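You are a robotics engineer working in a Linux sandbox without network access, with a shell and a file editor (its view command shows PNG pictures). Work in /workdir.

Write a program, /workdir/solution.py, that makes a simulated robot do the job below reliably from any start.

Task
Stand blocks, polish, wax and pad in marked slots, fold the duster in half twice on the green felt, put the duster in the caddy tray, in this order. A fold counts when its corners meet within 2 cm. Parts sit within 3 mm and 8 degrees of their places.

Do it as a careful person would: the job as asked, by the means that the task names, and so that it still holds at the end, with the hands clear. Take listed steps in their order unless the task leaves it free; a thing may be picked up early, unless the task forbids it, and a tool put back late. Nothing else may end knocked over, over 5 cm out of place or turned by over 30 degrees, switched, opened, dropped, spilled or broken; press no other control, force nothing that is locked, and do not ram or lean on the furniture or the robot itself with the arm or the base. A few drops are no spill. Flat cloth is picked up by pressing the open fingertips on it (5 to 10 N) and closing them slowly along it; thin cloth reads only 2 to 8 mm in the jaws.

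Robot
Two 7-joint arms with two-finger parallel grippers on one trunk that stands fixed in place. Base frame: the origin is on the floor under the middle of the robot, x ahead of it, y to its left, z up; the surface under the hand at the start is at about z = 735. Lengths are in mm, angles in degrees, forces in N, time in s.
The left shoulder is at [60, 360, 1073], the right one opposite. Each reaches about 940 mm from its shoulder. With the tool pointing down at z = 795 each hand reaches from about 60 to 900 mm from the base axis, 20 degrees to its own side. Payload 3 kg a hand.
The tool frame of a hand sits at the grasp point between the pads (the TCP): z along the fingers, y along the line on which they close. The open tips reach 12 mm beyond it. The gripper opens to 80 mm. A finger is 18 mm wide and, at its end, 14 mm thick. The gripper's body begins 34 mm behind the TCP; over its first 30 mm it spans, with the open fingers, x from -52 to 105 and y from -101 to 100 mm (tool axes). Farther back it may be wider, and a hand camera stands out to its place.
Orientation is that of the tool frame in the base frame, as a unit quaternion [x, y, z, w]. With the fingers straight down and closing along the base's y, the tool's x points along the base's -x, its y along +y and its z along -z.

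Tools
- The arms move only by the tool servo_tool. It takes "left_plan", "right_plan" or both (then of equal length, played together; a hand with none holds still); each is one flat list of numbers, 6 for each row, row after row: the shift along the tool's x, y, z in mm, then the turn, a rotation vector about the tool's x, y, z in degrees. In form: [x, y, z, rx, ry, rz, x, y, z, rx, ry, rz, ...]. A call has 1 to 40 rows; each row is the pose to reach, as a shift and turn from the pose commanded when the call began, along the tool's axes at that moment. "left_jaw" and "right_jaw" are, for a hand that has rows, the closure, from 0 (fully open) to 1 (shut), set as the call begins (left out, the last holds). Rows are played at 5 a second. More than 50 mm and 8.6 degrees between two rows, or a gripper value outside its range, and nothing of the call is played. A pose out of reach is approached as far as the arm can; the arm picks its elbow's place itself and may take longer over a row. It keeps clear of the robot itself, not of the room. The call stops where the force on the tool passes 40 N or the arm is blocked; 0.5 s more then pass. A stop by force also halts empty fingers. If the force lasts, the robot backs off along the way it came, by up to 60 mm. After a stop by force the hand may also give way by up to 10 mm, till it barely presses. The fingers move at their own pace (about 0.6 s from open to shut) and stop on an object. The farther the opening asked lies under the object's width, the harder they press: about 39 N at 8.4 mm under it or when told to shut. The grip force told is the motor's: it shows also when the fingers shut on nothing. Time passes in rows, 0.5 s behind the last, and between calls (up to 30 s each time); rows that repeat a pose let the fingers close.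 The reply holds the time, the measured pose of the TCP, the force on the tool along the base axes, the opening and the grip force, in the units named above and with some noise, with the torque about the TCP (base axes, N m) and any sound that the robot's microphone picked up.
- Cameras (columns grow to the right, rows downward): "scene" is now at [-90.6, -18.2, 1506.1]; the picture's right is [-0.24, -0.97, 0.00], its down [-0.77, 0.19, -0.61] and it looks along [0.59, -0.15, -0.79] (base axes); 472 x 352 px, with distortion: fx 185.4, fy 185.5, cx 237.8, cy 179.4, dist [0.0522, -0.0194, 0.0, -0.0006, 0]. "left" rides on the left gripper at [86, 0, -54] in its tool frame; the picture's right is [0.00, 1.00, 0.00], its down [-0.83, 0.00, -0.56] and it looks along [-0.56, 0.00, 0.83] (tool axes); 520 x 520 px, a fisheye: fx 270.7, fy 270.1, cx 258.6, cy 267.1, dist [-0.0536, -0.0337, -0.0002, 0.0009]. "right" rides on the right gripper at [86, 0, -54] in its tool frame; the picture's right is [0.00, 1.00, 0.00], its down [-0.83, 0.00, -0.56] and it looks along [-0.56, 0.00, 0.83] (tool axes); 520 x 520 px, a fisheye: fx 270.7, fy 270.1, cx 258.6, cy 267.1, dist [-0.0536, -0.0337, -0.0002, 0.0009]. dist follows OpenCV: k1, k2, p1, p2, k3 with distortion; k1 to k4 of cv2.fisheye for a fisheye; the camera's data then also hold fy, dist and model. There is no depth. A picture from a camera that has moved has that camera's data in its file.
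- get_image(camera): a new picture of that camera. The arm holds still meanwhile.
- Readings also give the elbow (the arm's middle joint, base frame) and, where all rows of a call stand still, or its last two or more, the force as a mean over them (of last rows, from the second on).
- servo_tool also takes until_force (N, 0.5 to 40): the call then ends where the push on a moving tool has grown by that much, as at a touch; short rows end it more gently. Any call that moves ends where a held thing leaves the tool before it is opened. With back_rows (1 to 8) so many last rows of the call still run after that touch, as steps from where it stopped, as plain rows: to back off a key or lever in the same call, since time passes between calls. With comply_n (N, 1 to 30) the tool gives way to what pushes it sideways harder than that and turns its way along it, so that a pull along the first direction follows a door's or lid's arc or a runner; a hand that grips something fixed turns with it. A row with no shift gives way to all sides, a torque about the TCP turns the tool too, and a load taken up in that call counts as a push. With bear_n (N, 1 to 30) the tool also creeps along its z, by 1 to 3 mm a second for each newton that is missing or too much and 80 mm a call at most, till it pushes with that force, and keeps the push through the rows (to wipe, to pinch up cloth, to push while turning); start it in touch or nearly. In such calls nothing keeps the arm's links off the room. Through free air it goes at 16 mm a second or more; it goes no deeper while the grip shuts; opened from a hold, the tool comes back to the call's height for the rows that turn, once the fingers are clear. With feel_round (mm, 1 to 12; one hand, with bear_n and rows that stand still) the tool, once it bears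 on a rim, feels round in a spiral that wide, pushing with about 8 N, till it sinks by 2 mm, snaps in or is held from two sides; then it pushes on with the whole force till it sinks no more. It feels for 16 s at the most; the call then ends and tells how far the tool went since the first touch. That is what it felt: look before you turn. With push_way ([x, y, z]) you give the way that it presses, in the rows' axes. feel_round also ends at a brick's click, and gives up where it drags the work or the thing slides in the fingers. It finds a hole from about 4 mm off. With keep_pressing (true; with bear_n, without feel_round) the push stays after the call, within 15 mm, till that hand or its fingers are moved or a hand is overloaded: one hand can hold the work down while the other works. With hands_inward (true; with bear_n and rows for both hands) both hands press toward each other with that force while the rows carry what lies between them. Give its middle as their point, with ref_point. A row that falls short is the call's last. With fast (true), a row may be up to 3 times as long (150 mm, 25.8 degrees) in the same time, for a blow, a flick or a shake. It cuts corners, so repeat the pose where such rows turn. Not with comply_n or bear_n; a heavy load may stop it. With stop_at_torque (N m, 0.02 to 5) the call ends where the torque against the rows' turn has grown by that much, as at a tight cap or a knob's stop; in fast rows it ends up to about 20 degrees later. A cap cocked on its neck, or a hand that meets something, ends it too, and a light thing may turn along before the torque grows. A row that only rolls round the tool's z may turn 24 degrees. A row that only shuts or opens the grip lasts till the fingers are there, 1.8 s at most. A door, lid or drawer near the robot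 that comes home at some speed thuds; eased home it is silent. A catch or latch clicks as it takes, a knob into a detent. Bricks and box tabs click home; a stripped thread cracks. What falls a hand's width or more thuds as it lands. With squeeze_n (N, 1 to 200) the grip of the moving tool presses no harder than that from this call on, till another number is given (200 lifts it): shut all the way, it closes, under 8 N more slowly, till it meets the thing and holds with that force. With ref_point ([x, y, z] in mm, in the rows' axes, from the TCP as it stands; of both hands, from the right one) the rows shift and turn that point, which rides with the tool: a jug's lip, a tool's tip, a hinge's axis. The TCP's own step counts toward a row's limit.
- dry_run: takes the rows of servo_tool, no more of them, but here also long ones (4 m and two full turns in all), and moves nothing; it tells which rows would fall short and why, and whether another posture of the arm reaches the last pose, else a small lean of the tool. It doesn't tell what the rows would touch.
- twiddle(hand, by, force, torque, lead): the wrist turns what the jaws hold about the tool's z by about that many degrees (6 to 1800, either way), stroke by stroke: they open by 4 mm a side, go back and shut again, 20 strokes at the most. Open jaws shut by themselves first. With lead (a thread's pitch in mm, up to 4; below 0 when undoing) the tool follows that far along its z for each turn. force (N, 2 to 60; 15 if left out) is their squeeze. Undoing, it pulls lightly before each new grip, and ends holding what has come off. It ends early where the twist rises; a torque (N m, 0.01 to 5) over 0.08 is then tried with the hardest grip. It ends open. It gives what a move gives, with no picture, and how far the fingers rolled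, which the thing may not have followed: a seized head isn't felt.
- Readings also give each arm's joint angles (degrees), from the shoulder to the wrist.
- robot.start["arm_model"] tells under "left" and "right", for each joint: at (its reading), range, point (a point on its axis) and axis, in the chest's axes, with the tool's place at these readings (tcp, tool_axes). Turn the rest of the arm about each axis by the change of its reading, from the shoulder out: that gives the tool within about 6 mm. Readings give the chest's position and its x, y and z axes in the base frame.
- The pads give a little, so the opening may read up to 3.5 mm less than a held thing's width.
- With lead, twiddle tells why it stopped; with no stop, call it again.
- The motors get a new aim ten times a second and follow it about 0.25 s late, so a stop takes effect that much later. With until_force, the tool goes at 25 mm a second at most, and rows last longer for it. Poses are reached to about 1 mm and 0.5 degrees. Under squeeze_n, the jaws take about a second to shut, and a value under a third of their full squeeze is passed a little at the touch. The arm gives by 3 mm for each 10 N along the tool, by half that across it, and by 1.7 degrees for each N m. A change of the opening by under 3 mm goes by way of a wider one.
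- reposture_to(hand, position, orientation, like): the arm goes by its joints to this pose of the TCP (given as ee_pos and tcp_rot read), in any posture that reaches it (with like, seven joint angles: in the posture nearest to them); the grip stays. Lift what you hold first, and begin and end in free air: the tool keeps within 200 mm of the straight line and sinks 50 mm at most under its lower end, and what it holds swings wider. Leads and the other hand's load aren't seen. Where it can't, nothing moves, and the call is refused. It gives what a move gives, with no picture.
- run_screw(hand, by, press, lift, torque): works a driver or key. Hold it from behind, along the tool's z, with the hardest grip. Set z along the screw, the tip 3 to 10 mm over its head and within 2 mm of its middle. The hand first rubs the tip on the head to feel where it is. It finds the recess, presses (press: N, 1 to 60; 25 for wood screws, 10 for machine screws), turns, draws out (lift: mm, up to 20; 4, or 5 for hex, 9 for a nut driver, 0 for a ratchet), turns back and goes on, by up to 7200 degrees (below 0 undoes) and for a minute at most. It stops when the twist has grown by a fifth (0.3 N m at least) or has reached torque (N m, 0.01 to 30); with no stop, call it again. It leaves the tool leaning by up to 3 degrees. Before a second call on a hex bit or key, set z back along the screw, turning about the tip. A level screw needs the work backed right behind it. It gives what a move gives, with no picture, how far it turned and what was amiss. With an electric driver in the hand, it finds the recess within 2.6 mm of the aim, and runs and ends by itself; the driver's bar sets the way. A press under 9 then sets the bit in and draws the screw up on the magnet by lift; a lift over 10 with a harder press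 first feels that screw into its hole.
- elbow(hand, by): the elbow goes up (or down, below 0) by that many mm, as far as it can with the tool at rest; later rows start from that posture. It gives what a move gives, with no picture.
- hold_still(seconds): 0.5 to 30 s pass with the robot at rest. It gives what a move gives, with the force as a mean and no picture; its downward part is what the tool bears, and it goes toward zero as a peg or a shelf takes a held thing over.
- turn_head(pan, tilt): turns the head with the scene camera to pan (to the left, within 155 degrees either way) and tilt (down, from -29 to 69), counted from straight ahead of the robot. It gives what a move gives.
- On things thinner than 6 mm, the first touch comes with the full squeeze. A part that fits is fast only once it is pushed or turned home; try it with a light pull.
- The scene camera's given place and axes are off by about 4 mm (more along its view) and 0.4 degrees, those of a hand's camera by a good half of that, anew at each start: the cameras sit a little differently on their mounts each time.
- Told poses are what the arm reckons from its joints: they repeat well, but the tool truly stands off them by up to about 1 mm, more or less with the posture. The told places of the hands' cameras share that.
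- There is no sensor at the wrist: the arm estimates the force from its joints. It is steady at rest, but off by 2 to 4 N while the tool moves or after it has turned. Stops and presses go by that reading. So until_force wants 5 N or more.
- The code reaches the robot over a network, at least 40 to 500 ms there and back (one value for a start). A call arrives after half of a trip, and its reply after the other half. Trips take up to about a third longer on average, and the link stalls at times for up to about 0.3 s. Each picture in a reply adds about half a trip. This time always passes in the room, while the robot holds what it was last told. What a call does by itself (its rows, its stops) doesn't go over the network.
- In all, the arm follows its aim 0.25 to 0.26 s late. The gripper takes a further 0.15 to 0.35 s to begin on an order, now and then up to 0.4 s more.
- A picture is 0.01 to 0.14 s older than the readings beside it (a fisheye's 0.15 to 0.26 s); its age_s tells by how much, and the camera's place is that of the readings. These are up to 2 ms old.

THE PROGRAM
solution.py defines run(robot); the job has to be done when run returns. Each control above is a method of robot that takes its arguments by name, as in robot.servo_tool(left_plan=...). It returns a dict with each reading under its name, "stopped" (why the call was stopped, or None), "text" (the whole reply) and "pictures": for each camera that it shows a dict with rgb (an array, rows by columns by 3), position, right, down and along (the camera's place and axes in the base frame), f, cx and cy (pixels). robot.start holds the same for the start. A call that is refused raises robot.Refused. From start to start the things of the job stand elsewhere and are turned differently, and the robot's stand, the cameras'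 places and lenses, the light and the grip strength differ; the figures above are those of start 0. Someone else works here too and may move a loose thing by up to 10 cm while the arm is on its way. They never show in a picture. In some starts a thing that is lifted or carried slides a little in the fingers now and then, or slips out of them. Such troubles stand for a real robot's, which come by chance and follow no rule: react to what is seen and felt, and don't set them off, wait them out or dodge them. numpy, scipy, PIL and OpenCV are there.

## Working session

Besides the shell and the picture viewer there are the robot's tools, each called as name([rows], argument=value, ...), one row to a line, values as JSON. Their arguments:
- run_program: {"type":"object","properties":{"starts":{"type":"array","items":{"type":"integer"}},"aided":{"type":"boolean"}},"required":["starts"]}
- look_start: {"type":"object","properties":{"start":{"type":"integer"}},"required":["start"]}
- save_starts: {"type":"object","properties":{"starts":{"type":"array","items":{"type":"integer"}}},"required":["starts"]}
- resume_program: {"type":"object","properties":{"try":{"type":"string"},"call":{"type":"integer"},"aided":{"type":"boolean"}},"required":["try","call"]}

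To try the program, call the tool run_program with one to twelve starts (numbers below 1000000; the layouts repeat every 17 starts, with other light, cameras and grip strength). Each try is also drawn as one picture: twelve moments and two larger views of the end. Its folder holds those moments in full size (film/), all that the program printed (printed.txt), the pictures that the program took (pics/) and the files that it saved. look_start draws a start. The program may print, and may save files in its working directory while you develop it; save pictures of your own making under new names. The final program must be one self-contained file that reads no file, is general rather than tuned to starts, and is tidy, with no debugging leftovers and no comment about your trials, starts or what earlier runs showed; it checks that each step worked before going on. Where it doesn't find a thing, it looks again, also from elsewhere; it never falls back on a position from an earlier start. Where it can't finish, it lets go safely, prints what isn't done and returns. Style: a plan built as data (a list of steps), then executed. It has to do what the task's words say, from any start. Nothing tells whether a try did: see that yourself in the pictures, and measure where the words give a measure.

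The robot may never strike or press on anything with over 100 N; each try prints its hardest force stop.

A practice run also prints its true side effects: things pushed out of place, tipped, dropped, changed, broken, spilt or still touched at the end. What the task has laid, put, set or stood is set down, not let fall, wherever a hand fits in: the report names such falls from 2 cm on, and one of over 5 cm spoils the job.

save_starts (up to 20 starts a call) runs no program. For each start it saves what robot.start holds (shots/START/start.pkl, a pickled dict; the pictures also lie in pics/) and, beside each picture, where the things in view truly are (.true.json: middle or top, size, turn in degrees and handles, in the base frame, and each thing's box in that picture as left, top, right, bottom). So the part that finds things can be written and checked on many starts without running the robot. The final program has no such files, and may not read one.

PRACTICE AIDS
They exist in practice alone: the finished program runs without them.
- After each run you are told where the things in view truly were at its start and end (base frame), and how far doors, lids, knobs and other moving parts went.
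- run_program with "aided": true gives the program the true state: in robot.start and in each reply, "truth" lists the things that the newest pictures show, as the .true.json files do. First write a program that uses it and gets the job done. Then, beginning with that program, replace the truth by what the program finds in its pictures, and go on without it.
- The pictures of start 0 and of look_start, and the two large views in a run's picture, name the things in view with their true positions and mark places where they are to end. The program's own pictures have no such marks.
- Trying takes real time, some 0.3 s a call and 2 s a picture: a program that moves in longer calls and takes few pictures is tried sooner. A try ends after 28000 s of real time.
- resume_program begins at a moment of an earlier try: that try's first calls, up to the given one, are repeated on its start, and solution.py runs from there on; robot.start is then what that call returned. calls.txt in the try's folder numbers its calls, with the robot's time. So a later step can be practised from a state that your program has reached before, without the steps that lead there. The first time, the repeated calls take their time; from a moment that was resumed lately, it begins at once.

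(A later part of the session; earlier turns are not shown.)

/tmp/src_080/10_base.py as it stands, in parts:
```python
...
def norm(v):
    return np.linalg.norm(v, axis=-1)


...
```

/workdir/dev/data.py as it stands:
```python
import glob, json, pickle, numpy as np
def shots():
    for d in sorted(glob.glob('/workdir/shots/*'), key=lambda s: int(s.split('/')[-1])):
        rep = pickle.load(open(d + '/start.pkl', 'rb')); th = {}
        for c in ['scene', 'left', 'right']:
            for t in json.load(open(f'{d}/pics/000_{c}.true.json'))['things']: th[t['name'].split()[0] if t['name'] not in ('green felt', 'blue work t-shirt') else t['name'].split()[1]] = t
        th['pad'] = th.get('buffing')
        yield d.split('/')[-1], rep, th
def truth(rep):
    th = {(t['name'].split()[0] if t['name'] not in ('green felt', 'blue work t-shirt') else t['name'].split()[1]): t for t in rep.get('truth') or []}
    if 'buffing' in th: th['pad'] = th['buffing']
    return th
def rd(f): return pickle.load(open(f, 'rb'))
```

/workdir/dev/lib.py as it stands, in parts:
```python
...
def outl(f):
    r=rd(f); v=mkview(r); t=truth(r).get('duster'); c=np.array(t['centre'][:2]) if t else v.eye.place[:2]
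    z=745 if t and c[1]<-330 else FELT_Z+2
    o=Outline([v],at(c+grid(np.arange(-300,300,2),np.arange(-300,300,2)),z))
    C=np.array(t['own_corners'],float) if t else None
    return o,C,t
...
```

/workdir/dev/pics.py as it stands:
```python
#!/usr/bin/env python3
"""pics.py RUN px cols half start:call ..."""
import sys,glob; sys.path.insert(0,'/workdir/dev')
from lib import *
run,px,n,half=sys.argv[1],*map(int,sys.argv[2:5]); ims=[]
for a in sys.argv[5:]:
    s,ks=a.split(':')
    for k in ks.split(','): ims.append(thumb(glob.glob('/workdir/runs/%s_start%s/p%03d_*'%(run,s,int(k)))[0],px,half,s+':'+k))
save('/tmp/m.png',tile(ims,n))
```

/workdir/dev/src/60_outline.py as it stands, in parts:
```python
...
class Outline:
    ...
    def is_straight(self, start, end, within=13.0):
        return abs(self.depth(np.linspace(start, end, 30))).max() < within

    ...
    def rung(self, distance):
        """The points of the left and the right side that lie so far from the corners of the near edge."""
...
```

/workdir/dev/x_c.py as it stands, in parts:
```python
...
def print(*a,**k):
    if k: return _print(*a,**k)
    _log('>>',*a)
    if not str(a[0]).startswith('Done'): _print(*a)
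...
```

run_program(starts=[65,66,67,68,69,70,71,72,73,74], aided=true)

```text
start 65: the program ran to its end; ended at 1204 s after 528 calls; force stops 0; side effects: none; picture: runs/095_start65/film.png
truly, at the start (base frame, mm): purple sanding block middle [503.0, 173.0, 765.0], turned -61.0 degrees; red sanding block middle [382.0, 49.0, 767.0], turned 145.0 degrees; orange sanding block middle [433.0, 207.0, 765.0], turned -174.0 degrees; green sanding block middle [370.0, 201.0, 765.0], turned 33.0 degrees; blue sanding block middle [587.0, 28.0, 767.0], turned -39.0 degrees; polish bottle middle [508.0, 249.0, 782.0], turned -77.0 degrees; wax tin middle [596.0, 176.0, 762.0], turned 25.0 degrees; buffing pad middle [383.0, 130.0, 773.0], turned 20.0 degrees; duster middle [742.0, 107.0, 752.0], its own corners [[686.0, 206.0, 736.0], [779.0, 202.0, 737.0], [726.0, 40.0, 736.0], [668.0, 76.0, 738.0]], 25% lying open; green felt top [514.0, -106.0, 737.0], turned 90.0 degrees; caddy tray top [626.0, -436.0, 741.0], turned -90.0 degrees; finishing caddy middle [542.0, -436.0, 752.0], turned -90.0 degrees
truly, at the end (base frame, mm): purple sanding block middle [392.0, -342.0, 773.0], turned -90.0 degrees; red sanding block middle [393.0, -389.0, 773.0], turned 90.0 degrees; orange sanding block middle [392.0, -436.0, 773.0], turned 90.0 degrees; green sanding block middle [392.0, -483.0, 773.0], turned -90.0 degrees; blue sanding block middle [393.0, -530.0, 773.0], turned -90.0 degrees; polish bottle middle [471.0, -359.0, 790.0], turned -78.0 degrees; wax tin middle [471.0, -436.0, 770.0], turned 26.0 degrees; buffing pad middle [471.0, -514.0, 781.0], turned 20.0 degrees; duster middle [620.0, 15.0, 742.0], its own corners [[448.0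, 44.0, 755.0], [603.0, 151.0, 743.0], [702.0, 24.0, 763.0], [594.0, -142.0, 739.0]], 58% lying open; green felt top [514.0, -106.0, 737.0], turned 90.0 degrees; caddy tray top [626.0, -436.0, 741.0], turned -90.0 degrees; finishing caddy middle [542.0, -436.0, 752.0], turned -90.0 degrees
CRASH TimeoutError('cloth time limit') (2311, '_guard')

start 66: the program ran to its end; ended at 666 s after 312 calls; force stops 0; side effects: none; picture: runs/095_start66/film.png
truly, at the start (base frame, mm): purple sanding block middle [332.0, 257.0, 765.0], turned -117.0 degrees; red sanding block middle [375.0, -40.0, 767.0], turned -124.0 degrees; orange sanding block middle [533.0, -18.0, 767.0], turned -100.0 degrees; green sanding block middle [494.0, 189.0, 765.0], turned -89.0 degrees; blue sanding block middle [345.0, 77.0, 767.0], turned 34.0 degrees; polish bottle middle [406.0, 214.0, 782.0], turned -173.0 degrees; wax tin middle [484.0, 256.0, 762.0], turned 17.0 degrees; buffing pad middle [524.0, 139.0, 774.0], turned 85.0 degrees; duster middle [693.0, 169.0, 750.0], its own corners [[606.0, 227.0, 736.0], [686.0, 266.0, 745.0], [724.0, 94.0, 736.0], [624.0, 99.0, 738.0]], 26% lying open; green felt top [464.0, -56.0, 737.0], turned 90.0 degrees; caddy tray top [576.0, -386.0, 741.0], turned -90.0 degrees; door lever middle [872.0, 511.0, 1021.0], turned to -0.0 degrees (shut 0.0, open 40.0); finishing caddy middle [492.0, -386.0, 752.0], turned -90.0 degrees
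truly, at the end (base frame, mm): purple sanding block middle [343.0, -292.0, 773.0], turned -90.0 degrees; red sanding block middle [342.0, -339.0, 773.0], turned -90.0 degrees; orange sanding block middle [343.0, -386.0, 773.0], turned -90.0 degrees; green sanding block middle [342.0, -433.0, 773.0], turned 90.0 degrees; blue sanding block middle [342.0, -480.0, 773.0], turned -90.0 degrees; polish bottle middle [420.0, -308.0, 790.0], turned -171.0 degrees; wax tin middle [421.0, -386.0, 770.0], turned 17.0 degrees; buffing pad middle [421.0, -465.0, 781.0], turned 84.0 degrees; duster middle [574.0, -400.0, 745.0], its own corners [[634.0, -335.0, 756.0], [635.0, -323.0, 742.0], [635.0, -317.0, 743.0], [632.0, -329.0, 745.0]], 25% lying open; green felt top [464.0, -56.0, 737.0], turned 90.0 degrees; caddy tray top [576.0, -386.0, 741.0], turned -90.0 degrees; finishing caddy middle [492.0, -386.0, 752.0], turned -90.0 degrees; blue work t-shirt middle [429.0, -799.0, 785.0], its own corners (two of the hem, then the upper outer ends) [[386.0, -897.0, 741.0], [405.0, -865.0, 740.0], [469.0, -895.0, 769.0], [454.0, -895.0, 743.0]], the middle of its top edge [451.0, -740.0, 818.0], 12% lying open; washing basket middle [435.0, -795.0, 777.0], turned 180.0 degrees
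truly, parts that move: door lever turns from 0 (shut) to 40 (open) degrees: -0 at the start, -0 to -0 on the way, -0 at the end

start 67: the program ran to its end; ended at 835 s after 412 calls; force stops 0; side effects: none; picture: runs/095_start67/film.png
truly, at the start (base frame, mm): purple sanding block middle [543.0, 188.0, 765.0], turned -133.0 degrees; red sanding block middle [479.0, 225.0, 765.0], turned 26.0 degrees; orange sanding block middle [540.0, 264.0, 765.0], turned 124.0 degrees; green sanding block middle [402.0, 210.0, 765.0], turned 124.0 degrees; blue sanding block middle [736.0, 34.0, 767.0], turned -165.0 degrees; polish bottle middle [397.0, 295.0, 782.0], turned 162.0 degrees; wax tin middle [606.0, 271.0, 762.0], turned -95.0 degrees; buffing pad middle [468.0, 30.0, 775.0], turned -79.0 degrees; duster middle [809.0, 203.0, 751.0], its own corners [[741.0, 284.0, 736.0], [826.0, 294.0, 739.0], [827.0, 119.0, 736.0], [710.0, 168.0, 737.0]], 27% lying open; green felt top [564.0, -56.0, 737.0], turned 90.0 degrees; caddy tray top [676.0, -386.0, 741.0], turned -90.0 degrees; finishing caddy middle [592.0, -386.0, 752.0], turned -90.0 degrees
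truly, at the end (base frame, mm): purple sanding block middle [442.0, -291.0, 773.0], turned -90.0 degrees; red sanding block middle [442.0, -339.0, 773.0], turned -90.0 degrees; orange sanding block middle [442.0, -386.0, 773.0], turned 89.0 degrees; green sanding block middle [442.0, -433.0, 773.0], turned 90.0 degrees; blue sanding block middle [442.0, -480.0, 773.0], turned -90.0 degrees; polish bottle middle [521.0, -308.0, 790.0], turned 162.0 degrees; wax tin middle [521.0, -387.0, 770.0], turned -95.0 degrees; buffing pad middle [521.0, -464.0, 781.0], turned -79.0 degrees; duster middle [680.0, -387.0, 744.0], its own corners [[751.0, -318.0, 742.0], [741.0, -321.0, 754.0], [747.0, -313.0, 746.0], [751.0, -318.0, 743.0]], 26% lying open; green felt top [564.0, -56.0, 737.0], turned 90.0 degrees; caddy tray top [676.0, -386.0, 741.0], turned -90.0 degrees; finishing caddy middle [592.0, -386.0, 752.0], turned -90.0 degrees; blue work t-shirt middle [529.0, -799.0, 785.0], its own corners (two of the hem, then the upper outer ends) [[486.0, -897.0, 741.0], [505.0, -865.0, 740.0], [569.0, -895.0, 769.0], [554.0, -895.0, 743.0]], the middle of its top edge [551.0, -740.0, 818.0], 12% lying open; washing basket middle [535.0, -795.0, 777.0], turned 180.0 degrees

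start 68: the program ran to its end; ended at 1151 s after 526 calls; force stops 0; side effects: none; picture: runs/095_start68/film.png
truly, at the start (base frame, mm): purple sanding block middle [532.0, -40.0, 767.0], turned 147.0 degrees; red sanding block middle [501.0, 110.0, 765.0], turned -5.0 degrees; orange sanding block middle [480.0, -145.0, 767.0], turned -20.0 degrees; green sanding block middle [601.0, 94.0, 765.0], turned -21.0 degrees; blue sanding block middle [357.0, 90.0, 765.0], turned 53.0 degrees; polish bottle middle [425.0, 128.0, 782.0], turned 83.0 degrees; wax tin middle [379.0, -54.0, 764.0], turned 166.0 degrees; buffing pad middle [454.0, 64.0, 773.0], turned -90.0 degrees; duster middle [707.0, 128.0, 750.0], its own corners [[655.0, 195.0, 736.0], [723.0, 233.0, 741.0], [724.0, 43.0, 736.0], [643.0, 49.0, 736.0]], 29% lying open; green felt top [514.0, -156.0, 737.0], turned 90.0 degrees; caddy tray top [626.0, -486.0, 741.0], turned -90.0 degrees; finishing caddy middle [542.0, -486.0, 752.0], turned -90.0 degrees; door lever middle [922.0, 412.0, 1021.0], turned to -0.0 degrees (shut 0.0, open 40.0)
truly, at the end (base frame, mm): purple sanding block middle [392.0, -392.0, 773.0], turned 90.0 degrees; red sanding block middle [392.0, -439.0, 773.0], turned -90.0 degrees; orange sanding block middle [392.0, -486.0, 773.0], turned -90.0 degrees; green sanding block middle [392.0, -532.0, 773.0], turned -90.0 degrees; blue sanding block middle [392.0, -580.0, 773.0], turned 90.0 degrees; polish bottle middle [470.0, -408.0, 790.0], turned 83.0 degrees; wax tin middle [472.0, -486.0, 770.0], turned 167.0 degrees; buffing pad middle [472.0, -564.0, 781.0], turned -89.0 degrees; duster middle [594.0, -50.0, 741.0], its own corners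 [[535.0, -225.0, 749.0], [487.0, -54.0, 766.0], [674.0, 107.0, 737.0], [515.0, 20.0, 738.0]], 48% lying open; green felt top [514.0, -156.0, 737.0], turned 90.0 degrees; caddy tray top [626.0, -486.0, 741.0], turned -90.0 degrees; finishing caddy middle [542.0, -486.0, 752.0], turned -90.0 degrees
truly, parts that move: door lever turns from 0 (shut) to 40 (open) degrees: -0 at the start, -0 to -0 on the way, -0 at the end
CRASH TimeoutError('cloth time limit') (2311, '_guard')

start 69: the program ran to its end; ended at 1206 s after 539 calls; force stops 0; side effects: none; picture: runs/095_start69/film.png
truly, at the start (base frame, mm): purple sanding block middle [453.0, 258.0, 765.0], turned 79.0 degrees; red sanding block middle [464.0, 142.0, 765.0], turned 8.0 degrees; orange sanding block middle [413.0, -77.0, 767.0], turned -95.0 degrees; green sanding block middle [396.0, 44.0, 767.0], turned -146.0 degrees; blue sanding block middle [422.0, -21.0, 767.0], turned 113.0 degrees; polish bottle middle [375.0, 228.0, 782.0], turned 15.0 degrees; wax tin middle [539.0, 146.0, 762.0], turned 169.0 degrees; buffing pad middle [395.0, 139.0, 773.0], turned -69.0 degrees; duster middle [753.0, 128.0, 753.0], its own corners [[717.0, 229.0, 738.0], [801.0, 217.0, 747.0], [753.0, 29.0, 736.0], [654.0, 111.0, 736.0]], 25% lying open; green felt top [514.0, -106.0, 737.0], turned 90.0 degrees; caddy tray top [626.0, -436.0, 741.0], turned -90.0 degrees; finishing caddy middle [542.0, -436.0, 752.0], turned -90.0 degrees; door lever middle [922.0, 461.0, 1021.0], turned to -0.0 degrees (shut 0.0, open 40.0)
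truly, at the end (base frame, mm): purple sanding block middle [392.0, -343.0, 773.0], turned 90.0 degrees; red sanding block middle [391.0, -390.0, 773.0], turned -90.0 degrees; orange sanding block middle [392.0, -436.0, 773.0], turned -90.0 degrees; green sanding block middle [392.0, -483.0, 773.0], turned -90.0 degrees; blue sanding block middle [392.0, -529.0, 773.0], turned 90.0 degrees; polish bottle middle [471.0, -358.0, 790.0], turned 40.0 degrees; wax tin middle [471.0, -437.0, 770.0], turned 170.0 degrees; buffing pad middle [470.0, -514.0, 781.0], turned -69.0 degrees; duster middle [597.0, -25.0, 743.0], its own corners [[598.0, -217.0, 738.0], [489.0, 29.0, 750.0], [688.0, 119.0, 758.0], [547.0, 15.0, 756.0]], 44% lying open; green felt top [514.0, -106.0, 737.0], turned 90.0 degrees; caddy tray top [626.0, -436.0, 741.0], turned -90.0 degrees; finishing caddy middle [542.0, -436.0, 752.0], turned -90.0 degrees
truly, parts that move: door lever turns from 0 (shut) to 40 (open) degrees: -0 at the start, -0 to -0 on the way, -0 at the end
CRASH TimeoutError('cloth time limit') (2311, '_guard')

start 70: the program ran to its end; ended at 1218 s after 490 calls; force stops 0; side effects: none; picture: runs/095_start70/film.png
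truly, at the start (base frame, mm): purple sanding block middle [501.0, -39.0, 767.0], turned -116.0 degrees; red sanding block middle [495.0, 107.0, 765.0], turned 143.0 degrees; orange sanding block middle [694.0, -54.0, 767.0], turned -133.0 degrees; green sanding block middle [432.0, 131.0, 765.0], turned -3.0 degrees; blue sanding block middle [377.0, 137.0, 765.0], turned -162.0 degrees; polish bottle middle [534.0, 186.0, 782.0], turned -176.0 degrees; wax tin middle [466.0, 273.0, 762.0], turned -158.0 degrees; buffing pad middle [555.0, 27.0, 775.0], turned -104.0 degrees; duster middle [803.0, 161.0, 752.0], its own corners [[732.0, 242.0, 736.0], [822.0, 263.0, 744.0], [817.0, 66.0, 736.0], [710.0, 168.0, 741.0]], 28% lying open; green felt top [564.0, -106.0, 737.0], turned 90.0 degrees; caddy tray top [676.0, -436.0, 741.0], turned -90.0 degrees; finishing caddy middle [592.0, -436.0, 752.0], turned -90.0 degrees
truly, at the end (base frame, mm): purple sanding block middle [443.0, -342.0, 773.0], turned -90.0 degrees; red sanding block middle [442.0, -389.0, 773.0], turned 90.0 degrees; orange sanding block middle [442.0, -436.0, 773.0], turned -90.0 degrees; green sanding block middle [442.0, -483.0, 773.0], turned -90.0 degrees; blue sanding block middle [443.0, -529.0, 773.0], turned -90.0 degrees; polish bottle middle [521.0, -358.0, 790.0], turned -176.0 degrees; wax tin middle [521.0, -436.0, 770.0], turned -158.0 degrees; buffing pad middle [521.0, -513.0, 781.0], turned -104.0 degrees; duster middle [620.0, -1.0, 739.0], its own corners [[716.0, 141.0, 737.0], [511.0, 124.0, 743.0], [485.0, -140.0, 751.0], [709.0, -147.0, 739.0]], 86% lying open; green felt top [564.0, -106.0, 737.0], turned 90.0 degrees; caddy tray top [676.0, -436.0, 741.0], turned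 -90.0 degrees; finishing caddy middle [592.0, -436.0, 752.0], turned -90.0 degrees
CRASH TimeoutError('cloth time limit') (2311, '_guard')

start 71: the program ran to its end; ended at 1169 s after 545 calls; force stops 0; side effects: none; picture: runs/095_start71/film.png
truly, at the start (base frame, mm): purple sanding block middle [643.0, -58.0, 767.0], turned 175.0 degrees; red sanding block middle [353.0, 168.0, 765.0], turned 54.0 degrees; orange sanding block middle [430.0, 109.0, 765.0], turned 38.0 degrees; green sanding block middle [441.0, 188.0, 765.0], turned -105.0 degrees; blue sanding block middle [364.0, 78.0, 765.0], turned 165.0 degrees; polish bottle middle [544.0, 196.0, 782.0], turned 39.0 degrees; wax tin middle [499.0, 101.0, 762.0], turned 86.0 degrees; buffing pad middle [536.0, -92.0, 775.0], turned 122.0 degrees; duster middle [754.0, 56.0, 752.0], its own corners [[688.0, 139.0, 739.0], [772.0, 150.0, 736.0], [756.0, -31.0, 736.0], [670.0, 10.0, 738.0]], 26% lying open; green felt top [514.0, -156.0, 737.0], turned 90.0 degrees; caddy tray top [626.0, -486.0, 741.0], turned -90.0 degrees; finishing caddy middle [542.0, -486.0, 752.0], turned -90.0 degrees; door lever middle [922.0, 412.0, 1021.0], turned to -0.0 degrees (shut 0.0, open 40.0)
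truly, at the end (base frame, mm): purple sanding block middle [392.0, -391.0, 773.0], turned 90.0 degrees; red sanding block middle [392.0, -439.0, 773.0], turned 90.0 degrees; orange sanding block middle [392.0, -486.0, 773.0], turned 90.0 degrees; green sanding block middle [392.0, -533.0, 773.0], turned -90.0 degrees; blue sanding block middle [393.0, -579.0, 773.0], turned 90.0 degrees; polish bottle middle [472.0, -408.0, 790.0], turned 39.0 degrees; wax tin middle [471.0, -485.0, 770.0], turned 87.0 degrees; buffing pad middle [470.0, -563.0, 781.0], turned 123.0 degrees; duster middle [590.0, -29.0, 742.0], its own corners [[477.0, 30.0, 740.0], [572.0, -198.0, 745.0], [524.0, 55.0, 736.0], [674.0, 82.0, 736.0]], 46% lying open; green felt top [514.0, -156.0, 737.0], turned 90.0 degrees; caddy tray top [626.0, -486.0, 741.0], turned -90.0 degrees; finishing caddy middle [542.0, -486.0, 752.0], turned -90.0 degrees
truly, parts that move: door lever turns from 0 (shut) to 40 (open) degrees: -0 at the start, -0 to -0 on the way, -0 at the end
CRASH TimeoutError('cloth time limit') (2311, '_guard')

start 72: the program ran to its end; ended at 1227 s after 643 calls; force stops 11, the hardest at 40 N; side effects: none; picture: runs/095_start72/film.png
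truly, at the start (base frame, mm): purple sanding block middle [336.0, 137.0, 765.0], turned 4.0 degrees; red sanding block middle [459.0, 110.0, 765.0], turned 147.0 degrees; orange sanding block middle [533.0, 113.0, 765.0], turned 74.0 degrees; green sanding block middle [307.0, 223.0, 765.0], turned -150.0 degrees; blue sanding block middle [397.0, 117.0, 765.0], turned 22.0 degrees; polish bottle middle [421.0, 239.0, 782.0], turned 91.0 degrees; wax tin middle [535.0, 171.0, 762.0], turned -102.0 degrees; buffing pad middle [352.0, 28.0, 775.0], turned 10.0 degrees; duster middle [670.0, 109.0, 751.0], its own corners [[597.0, 180.0, 740.0], [685.0, 197.0, 736.0], [668.0, 49.0, 736.0], [594.0, 55.0, 738.0]], 24% lying open; green felt top [464.0, -106.0, 737.0], turned 90.0 degrees; caddy tray top [576.0, -436.0, 741.0], turned -90.0 degrees; door lever middle [872.0, 462.0, 1021.0], turned to -0.0 degrees (shut 0.0, open 40.0); finishing caddy middle [492.0, -436.0, 752.0], turned -90.0 degrees
truly, at the end (base frame, mm): purple sanding block middle [341.0, -343.0, 773.0], turned -90.0 degrees; red sanding block middle [343.0, -390.0, 773.0], turned 90.0 degrees; orange sanding block middle [343.0, -435.0, 773.0], turned 90.0 degrees; green sanding block middle [342.0, -483.0, 773.0], turned 91.0 degrees; blue sanding block middle [342.0, -530.0, 773.0], turned -90.0 degrees; polish bottle middle [421.0, -357.0, 790.0], turned 93.0 degrees; wax tin middle [421.0, -436.0, 770.0], turned -145.0 degrees; buffing pad middle [421.0, -514.0, 781.0], turned 10.0 degrees; duster middle [578.0, -440.0, 744.0], its own corners [[641.0, -367.0, 744.0], [643.0, -368.0, 745.0], [646.0, -378.0, 742.0], [643.0, -370.0, 742.0]], 25% lying open; green felt top [464.0, -106.0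, 737.0], turned 90.0 degrees; caddy tray top [576.0, -436.0, 741.0], turned -90.0 degrees; finishing caddy middle [492.0, -436.0, 752.0], turned -90.0 degrees; blue work t-shirt middle [429.0, -848.0, 785.0], its own corners (two of the hem, then the upper outer ends) [[386.0, -947.0, 741.0], [405.0, -915.0, 740.0], [469.0, -945.0, 769.0], [455.0, -945.0, 743.0]], the middle of its top edge [451.0, -790.0, 818.0], 12% lying open; washing basket middle [435.0, -845.0, 777.0], turned -180.0 degrees
truly, parts that move: door lever turns from 0 (shut) to 40 (open) degrees: -0 at the start, -0 to -0 on the way, -0 at the end
Failed to stand the wax in its slot: the wax would not go into its slot.

start 73: the program ran to its end; ended at 1195 s after 532 calls; force stops 5, the hardest at 45 N; side effects: none; picture: runs/095_start73/film.png
truly, at the start (base frame, mm): purple sanding block middle [350.0, 288.0, 765.0], turned 142.0 degrees; red sanding block middle [363.0, 6.0, 767.0], turned -132.0 degrees; orange sanding block middle [386.0, 96.0, 767.0], turned -68.0 degrees; green sanding block middle [445.0, 261.0, 765.0], turned -101.0 degrees; blue sanding block middle [362.0, 212.0, 765.0], turned -18.0 degrees; polish bottle middle [569.0, 281.0, 782.0], turned -148.0 degrees; wax tin middle [550.0, 202.0, 762.0], turned 34.0 degrees; buffing pad middle [416.0, 202.0, 773.0], turned -87.0 degrees; duster middle [731.0, 172.0, 750.0], its own corners [[668.0, 201.0, 736.0], [706.0, 272.0, 741.0], [779.0, 92.0, 736.0], [670.0, 134.0, 736.0]], 26% lying open; green felt top [514.0, -56.0, 737.0], turned 90.0 degrees; caddy tray top [626.0, -386.0, 741.0], turned -90.0 degrees; finishing caddy middle [542.0, -386.0, 752.0], turned -90.0 degrees
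truly, at the end (base frame, mm): purple sanding block middle [391.0, -292.0, 773.0], turned 90.0 degrees; red sanding block middle [392.0, -340.0, 773.0], turned -90.0 degrees; orange sanding block middle [392.0, -387.0, 773.0], turned -90.0 degrees; green sanding block middle [392.0, -433.0, 773.0], turned -90.0 degrees; blue sanding block middle [392.0, -480.0, 773.0], turned -90.0 degrees; polish bottle middle [471.0, -308.0, 790.0], turned -147.0 degrees; wax tin middle [471.0, -387.0, 770.0], turned 34.0 degrees; buffing pad middle [471.0, -465.0, 781.0], turned -85.0 degrees; duster middle [576.0, -11.0, 749.0], its own corners [[745.0, -95.0, 744.0], [495.0, -68.0, 742.0], [505.0, 109.0, 752.0], [488.0, -70.0, 752.0]], 35% lying open; green felt top [514.0, -56.0, 737.0], turned 90.0 degrees; caddy tray top [626.0, -386.0, 741.0], turned -90.0 degrees
CRASH TimeoutError('cloth time limit') (2311, '_guard')

start 74: the program ran to its end; ended at 1109 s after 552 calls; force stops 0; side effects: none; picture: runs/095_start74/film.png
truly, at the start (base frame, mm): purple sanding block middle [469.0, 210.0, 765.0], turned -27.0 degrees; red sanding block middle [333.0, 209.0, 765.0], turned -158.0 degrees; orange sanding block middle [507.0, 52.0, 767.0], turned 106.0 degrees; green sanding block middle [577.0, 293.0, 765.0], turned 170.0 degrees; blue sanding block middle [464.0, -14.0, 767.0], turned -150.0 degrees; polish bottle middle [513.0, 300.0, 782.0], turned -78.0 degrees; wax tin middle [579.0, 198.0, 762.0], turned -159.0 degrees; buffing pad middle [408.0, 298.0, 773.0], turned 161.0 degrees; duster middle [750.0, 211.0, 751.0], its own corners [[669.0, 294.0, 736.0], [746.0, 308.0, 741.0], [794.0, 108.0, 736.0], [662.0, 193.0, 741.0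]], 26% lying open; green felt top [514.0, -56.0, 737.0], turned 90.0 degrees; caddy tray top [626.0, -386.0, 741.0], turned -90.0 degrees; finishing caddy middle [542.0, -386.0, 752.0], turned -90.0 degrees
truly, at the end (base frame, mm): purple sanding block middle [392.0, -292.0, 773.0], turned -90.0 degrees; red sanding block middle [392.0, -339.0, 773.0], turned 89.0 degrees; orange sanding block middle [392.0, -385.0, 773.0], turned 90.0 degrees; green sanding block middle [392.0, -432.0, 773.0], turned 90.0 degrees; blue sanding block middle [392.0, -481.0, 773.0], turned -90.0 degrees; polish bottle middle [472.0, -309.0, 790.0], turned -78.0 degrees; wax tin middle [472.0, -386.0, 770.0], turned -159.0 degrees; buffing pad middle [471.0, -465.0, 781.0], turned 162.0 degrees; duster middle [626.0, -388.0, 744.0], its own corners [[695.0, -318.0, 743.0], [693.0, -317.0, 743.0], [690.0, -314.0, 747.0], [686.0, -320.0, 754.0]], 26% lying open; green felt top [514.0, -56.0, 737.0], turned 90.0 degrees; caddy tray top [626.0, -386.0, 741.0], turned -90.0 degrees; finishing caddy middle [542.0, -386.0, 752.0], turned -90.0 degrees; blue work t-shirt middle [479.0, -798.0, 785.0], its own corners (two of the hem, then the upper outer ends) [[436.0, -897.0, 741.0], [455.0, -865.0, 740.0], [519.0, -895.0, 769.0], [505.0, -895.0, 743.0]], the middle of its top edge [501.0, -740.0, 818.0], 12% lying open; washing basket middle [485.0, -795.0, 777.0], turned -180.0 degrees
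```

```bash
cd /workdir/dev && ./sm.py 095
```

```text
095_start65 1204s w2422: PARTS@176(349s) j2.0 j2.4 j2.0 j2.0 j2.0 j2.0 j1.8/2.0 t222 j2.0/2.0 t239 j1.8/2.0 t225 j2.0/2.0 t236 slip@391 j2.0/2.2 t222 j2.0 j0.0 j2.0 j2.0/1.8 t172 meet@466 j1.3/2.0 t211 j9.9/2.0 j2.9 t153 reach@522 reach@524 CRASH@528 !@528 CRASH TimeoutError('cloth time limit') (2311, '_gu<192 281 194 210 289 211|208 243 275 200 >
095_start66 664s w1139: PARTS@151(306s) j2.0 j2.0 j2.0/2.0 t188 meet@208 j2.0/2.0 t237 FLAT@239 j2.0/2.0 F1@259<296 298 5 5 291 293|280 136 303 149 > j10.9 F2@285<16 19 6 11 9 14|148 147 150 146 > j2.3 TRAY@311<18 22 6 12 7 12|147 148 150 143 >
095_start67 833s w1475: PARTS@206(381s) j2.4 j0.0 j2.0 j2.0/2.4 t164 meet@272 j1.7 j1.7 j2.0/2.0 t242 FLAT@339 j2.0/2.0 F1@359<292 297 9 5 289 294|272 137 301 145 > j4.8 F2@386<17 9 12 1 16 8|149 153 150 143 > j5.1 TRAY@411<15 7 12 1 15 7|148 150 151 147 >
095_start68 1151s w2443: PARTS@186(332s) j1.9 j3.5 j1.9/7.7 j3.2 t240 j1.9/1.9 t162 meet@274 meet@276 j1.9 j1.9 j1.9/2.2 t180 j1.9/1.9 t243 j2.2/1.9 t191 j1.9/1.9 t236 j1.9/8.0 j2.2 t235 j1.9 j6.1 j2.6 j1.9 j2.2 CRASH@526 !@526 CRASH TimeoutError('cloth time limit') (2311, '_gu<113 300 221 158 64 157|312 160 214 76 >
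095_start69 1206s w2326: slip@130 PARTS@202(397s) j2.9 j0.0 j2.0 j2.6/2.3 t149 meet@269 reach@271 reach@273 reach@277 j1.7/2.0 t167 meet@294 j5.5/2.9 j6.4 slip@330 j2.9 t211 j2.0 j2.0 j2.0/2.0 t204 j2.0/2.0 t233 j2.0/2.0 t204 j2.0/1.7 t229 j2.0/2.0 t221 j0.0 j2.0 j2.3 CRASH@539 !@539 CRASH TimeoutError('cloth time limit') (2311, '_gu<116 297 184 154 39 148|215 172 90 272 >
095_start70 1218s w2455: PARTS@173(373s) j2.7 j0.0 j2.0 j3.1/2.0 t179 meet@240 j7.4/2.0 j2.7 t152 meet@272 reach@274 reach@276 reach@281 j1.8 j2.4 j7.8/1.8 j6.2 j4.3 t277 j2.0 j1.7 j2.0/2.1 t237 j2.0/2.0 t236 j2.0/2.0 t237 j2.0/2.0 t239 CRASH@490 !@490 CRASH TimeoutError('cloth time limit') (2311, '_gu<222 341 277 295 366 196|294 244 291 244 >
095_start71 1168s w2495: PARTS@177(325s) j3.1 j5.7 slip@215 j2.9 j2.1 j2.1 j1.8/8.6 slip@282 j2.6 t208 slip@304 j4.7/2.6 t193 j1.8 j0.0 j2.1 j1.8/2.1 t170 meet@378 j1.8/2.1 t187 j2.1/0.0 j0.0 j0.0 j2.1/2.1 t241 j1.8/2.1 t234 j2.1 j0.0 j0.0 j1.8 CRASH@545 !@545 CRASH TimeoutError('cloth time limit') (2311, '_gu<94 82 149 184 255 107|240 134 156 218 >
095_start72 1225s w1663: slip@121 slip@173 slip@213 !@351  the wax would not go into its slot.<|> FORCE@393 slip@415 PARTS@487(892s) j2.0 j1.7 FORCE@530 FORCE@532 j1.7/0.0 FORCE@539 FORCE@540 FORCE@541 j0.0 FORCE@549 FORCE@550 FORCE@551 FORCE@552 FORCE@555 j2.0 t246 FLAT@571 j1.7/2.0 F1@591<8 283 291 286 294 5|280 133 301 142 > j2.4 F2@617<4 16 12 5 3 10|149 149 151 140 > j2.4 TRAY@642<2 12 10 4 3 8|150 150 152 143 >
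095_start73 1195s w2304: PARTS@182(379s) j1.8 j2.1 j1.8/2.4 t166 meet@239 j0.0/1.8 j1.0 j1.8 t203 j0.0/2.1 j1.4 t250 j1.0/1.8 j0.7 j1.8 t217 j1.8/2.1 t247 j1.8 j1.8 j2.1/1.8 t198 j0.0/2.1 j0.0 j0.0 j8.8 j2.1 FORCE@505 slip@506 j2.4/1.8 FORCE@521 slip@522 FORCE@528 FORCE@529 FORCE@530 CRASH@532 !@532 CRASH TimeoutError('cloth time limit') (2311, '_gu<165 328 239 222 210 141|163 229 195 287 >
095_start74 1106s w2262: PARTS@203(356s) j5.4 j6.5 slip@236 j3.0 j0.0 j1.9 j1.9/2.2 t162 j5.7/1.9 j2.7 t167 meet@324 j1.9 j1.6 j1.9/2.2 t149 j1.9/1.9 t202 j1.9/1.9 t244 j2.2/2.2 t242 j1.9/1.9 t243 FLAT@482 j2.2/1.9 F1@502<1 294 293 294 293 4|279 135 296 145 > j5.1 F2@526<5 13 9 15 13 12|152 152 154 141 > j3.2 TRAY@551<2 7 5 14 13 10|149 151 151 146 >
```

```bash
cd /workdir/dev; cat cl.py; ./cl.py 095 130 15
```

```text
#!/usr/bin/env python3
"""cl.py RUN [px] [max per start] [starts..]: one row of cloth looks for each start"""
import sys,glob,os,re; sys.path.insert(0,'/workdir/dev')
from lib import *
px=int(sys.argv[2]) if len(sys.argv)>2 else 150; n=int(sys.argv[3]) if len(sys.argv)>3 else 9; ims=[]
for d in sorted(glob.glob('/workdir/runs/%s_*'%sys.argv[1]),key=lambda d:int(d.split('start')[1])):
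    s=d.split('start')[1]
    if sys.argv[4:] and s not in sys.argv[4:]: continue
    L=[l for l in open(d+'/log.txt') if re.search(r'\] (look |shut|lay)',l)]
    ns=[int(l[1:].split()[0]) for l,m in zip(L,L[1:]+['']) if '] look' in l and '] look' not in m]
    row=[thumb(glob.glob(d+'/p%03d_*'%k)[0],px,215,'%s:%d'%(s,k)) for k in ns]
    ims+=row+[np.zeros((px,px,3),np.uint8)]*(-len(row)%n)
save('/tmp/m.png',tile(ims,n))
```

View /tmp/m.png

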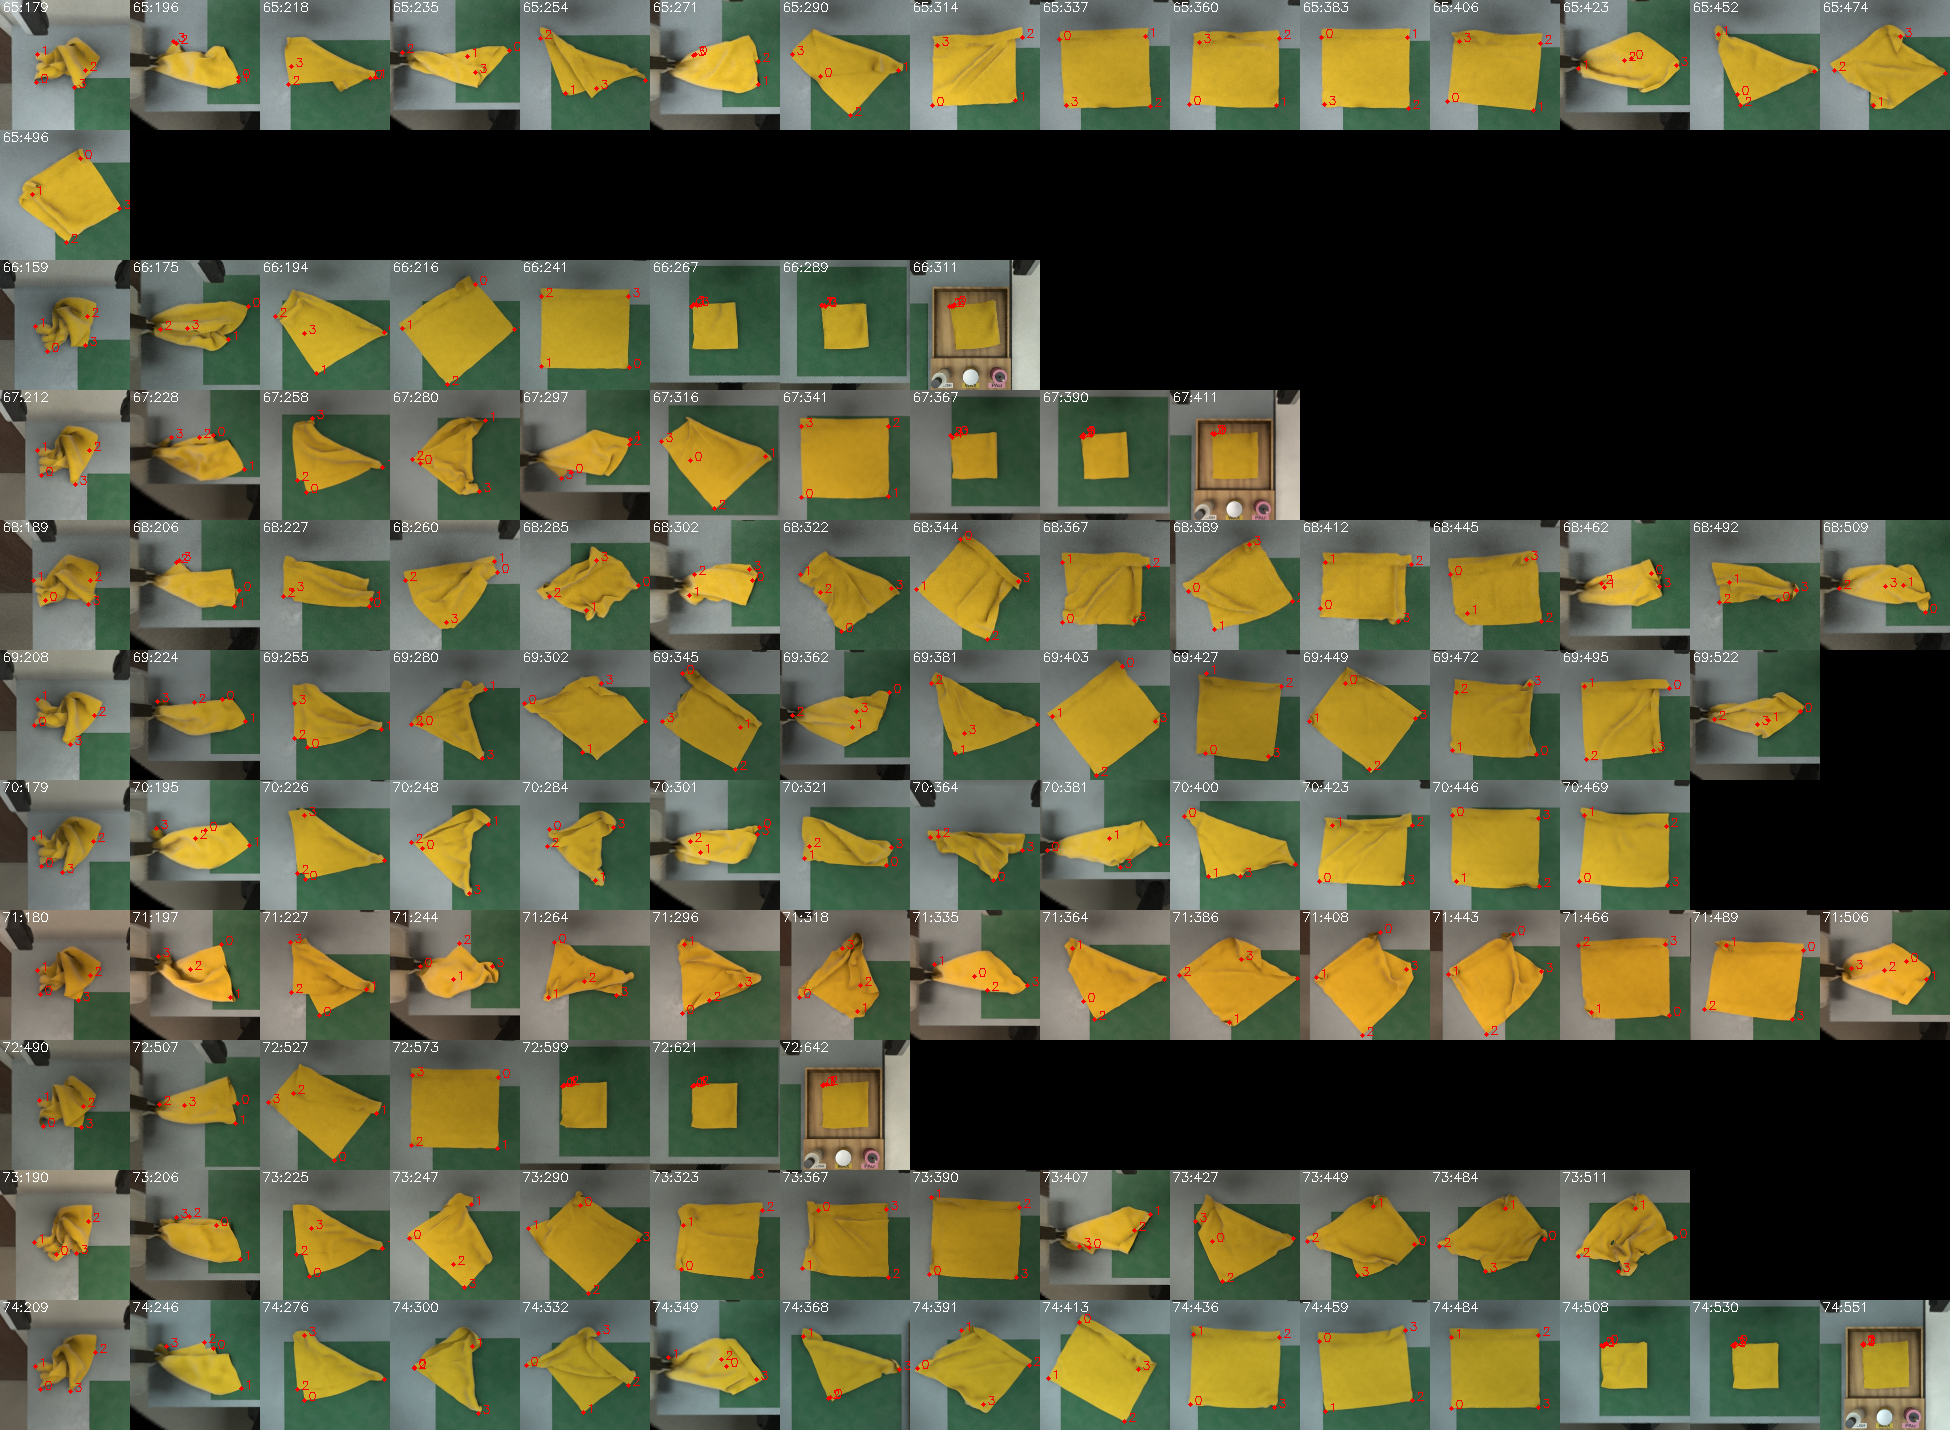

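```bash
cd /workdir/dev && grep -c "FLAT" ../runs/095_*/log.txt | tr '\n' ' '; ./pics.py 095 320 6 195 65:314,337,360,383,406 69:381,403,427,449,472,495 70:423,446,469 71:466,489 73:367,390; python3 - <<'E'
import glob
from lib import *
for s,ks in ((65,(337,360,383,406)),(69,(403,427,449)),(70,(446,469)),(71,(466,489)),(73,(390,)),(74,(436,459,484))):
    for k in ks:
        o,C,t=outl(glob.glob('/workdir/runs/095_start%d/p%03d_*'%(s,k))[0]); l,r=o.near_edge
        print(s,k,'%.2f'%o.share,[int(norm(np.subtract(*o.rung(d)))) for d in (20,80,145,190,232)],'%.1f %.1f'%(l.likeness,r.likeness),o.is_straight(l.tip,r.tip),o.is_flat)
E
```

```text
../runs/095_start65/log.txt:2 ../runs/095_start66/log.txt:3 ../runs/095_start67/log.txt:2 ../runs/095_start68/log.txt:0 ../runs/095_start69/log.txt:0 ../runs/095_start70/log.txt:1 ../runs/095_start71/log.txt:1 ../runs/095_start72/log.txt:2 ../runs/095_start73/log.txt:1 ../runs/095_start74/log.txt:3 65 337 0.87 [288, 289, 292, 293, 288] 0.4 1.0 True False
65 360 0.84 [295, 291, 289, 285, 285] 1.0 0.6 False False
65 383 0.88 [289, 291, 291, 292, 292] 0.5 1.0 True False
65 406 0.83 [293, 293, 293, 293, 278] 1.0 1.0 True False
69 403 0.88 [277, 292, 292, 287, 289] 1.0 0.1 True False
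69 427 0.80 [250, 265, 269, 269, 272] 1.0 0.3 True False
69 449 0.83 [280, 292, 291, 291, 218] 0.7 0.9 True False
70 446 0.88 [291, 292, 292, 293, 295] 0.4 0.8 False False
70 469 0.82 [294, 289, 285, 281, 292] 0.9 0.9 True True
71 466 0.87 [272, 289, 292, 294, 288] 0.0 1.0 True False
71 489 0.85 [296, 295, 295, 290, 285] 1.0 1.0 True True
73 390 0.88 [294, 292, 294, 293, 289] 0.8 0.6 True True
74 436 0.87 [293, 293, 294, 294, 290] 1.0 0.2 True False
74 459 0.85 [297, 294, 293, 291, 284] 1.0 1.0 True True
74 484 0.90 [296, 293, 295, 295, 296] 1.0 0.8 True True
```

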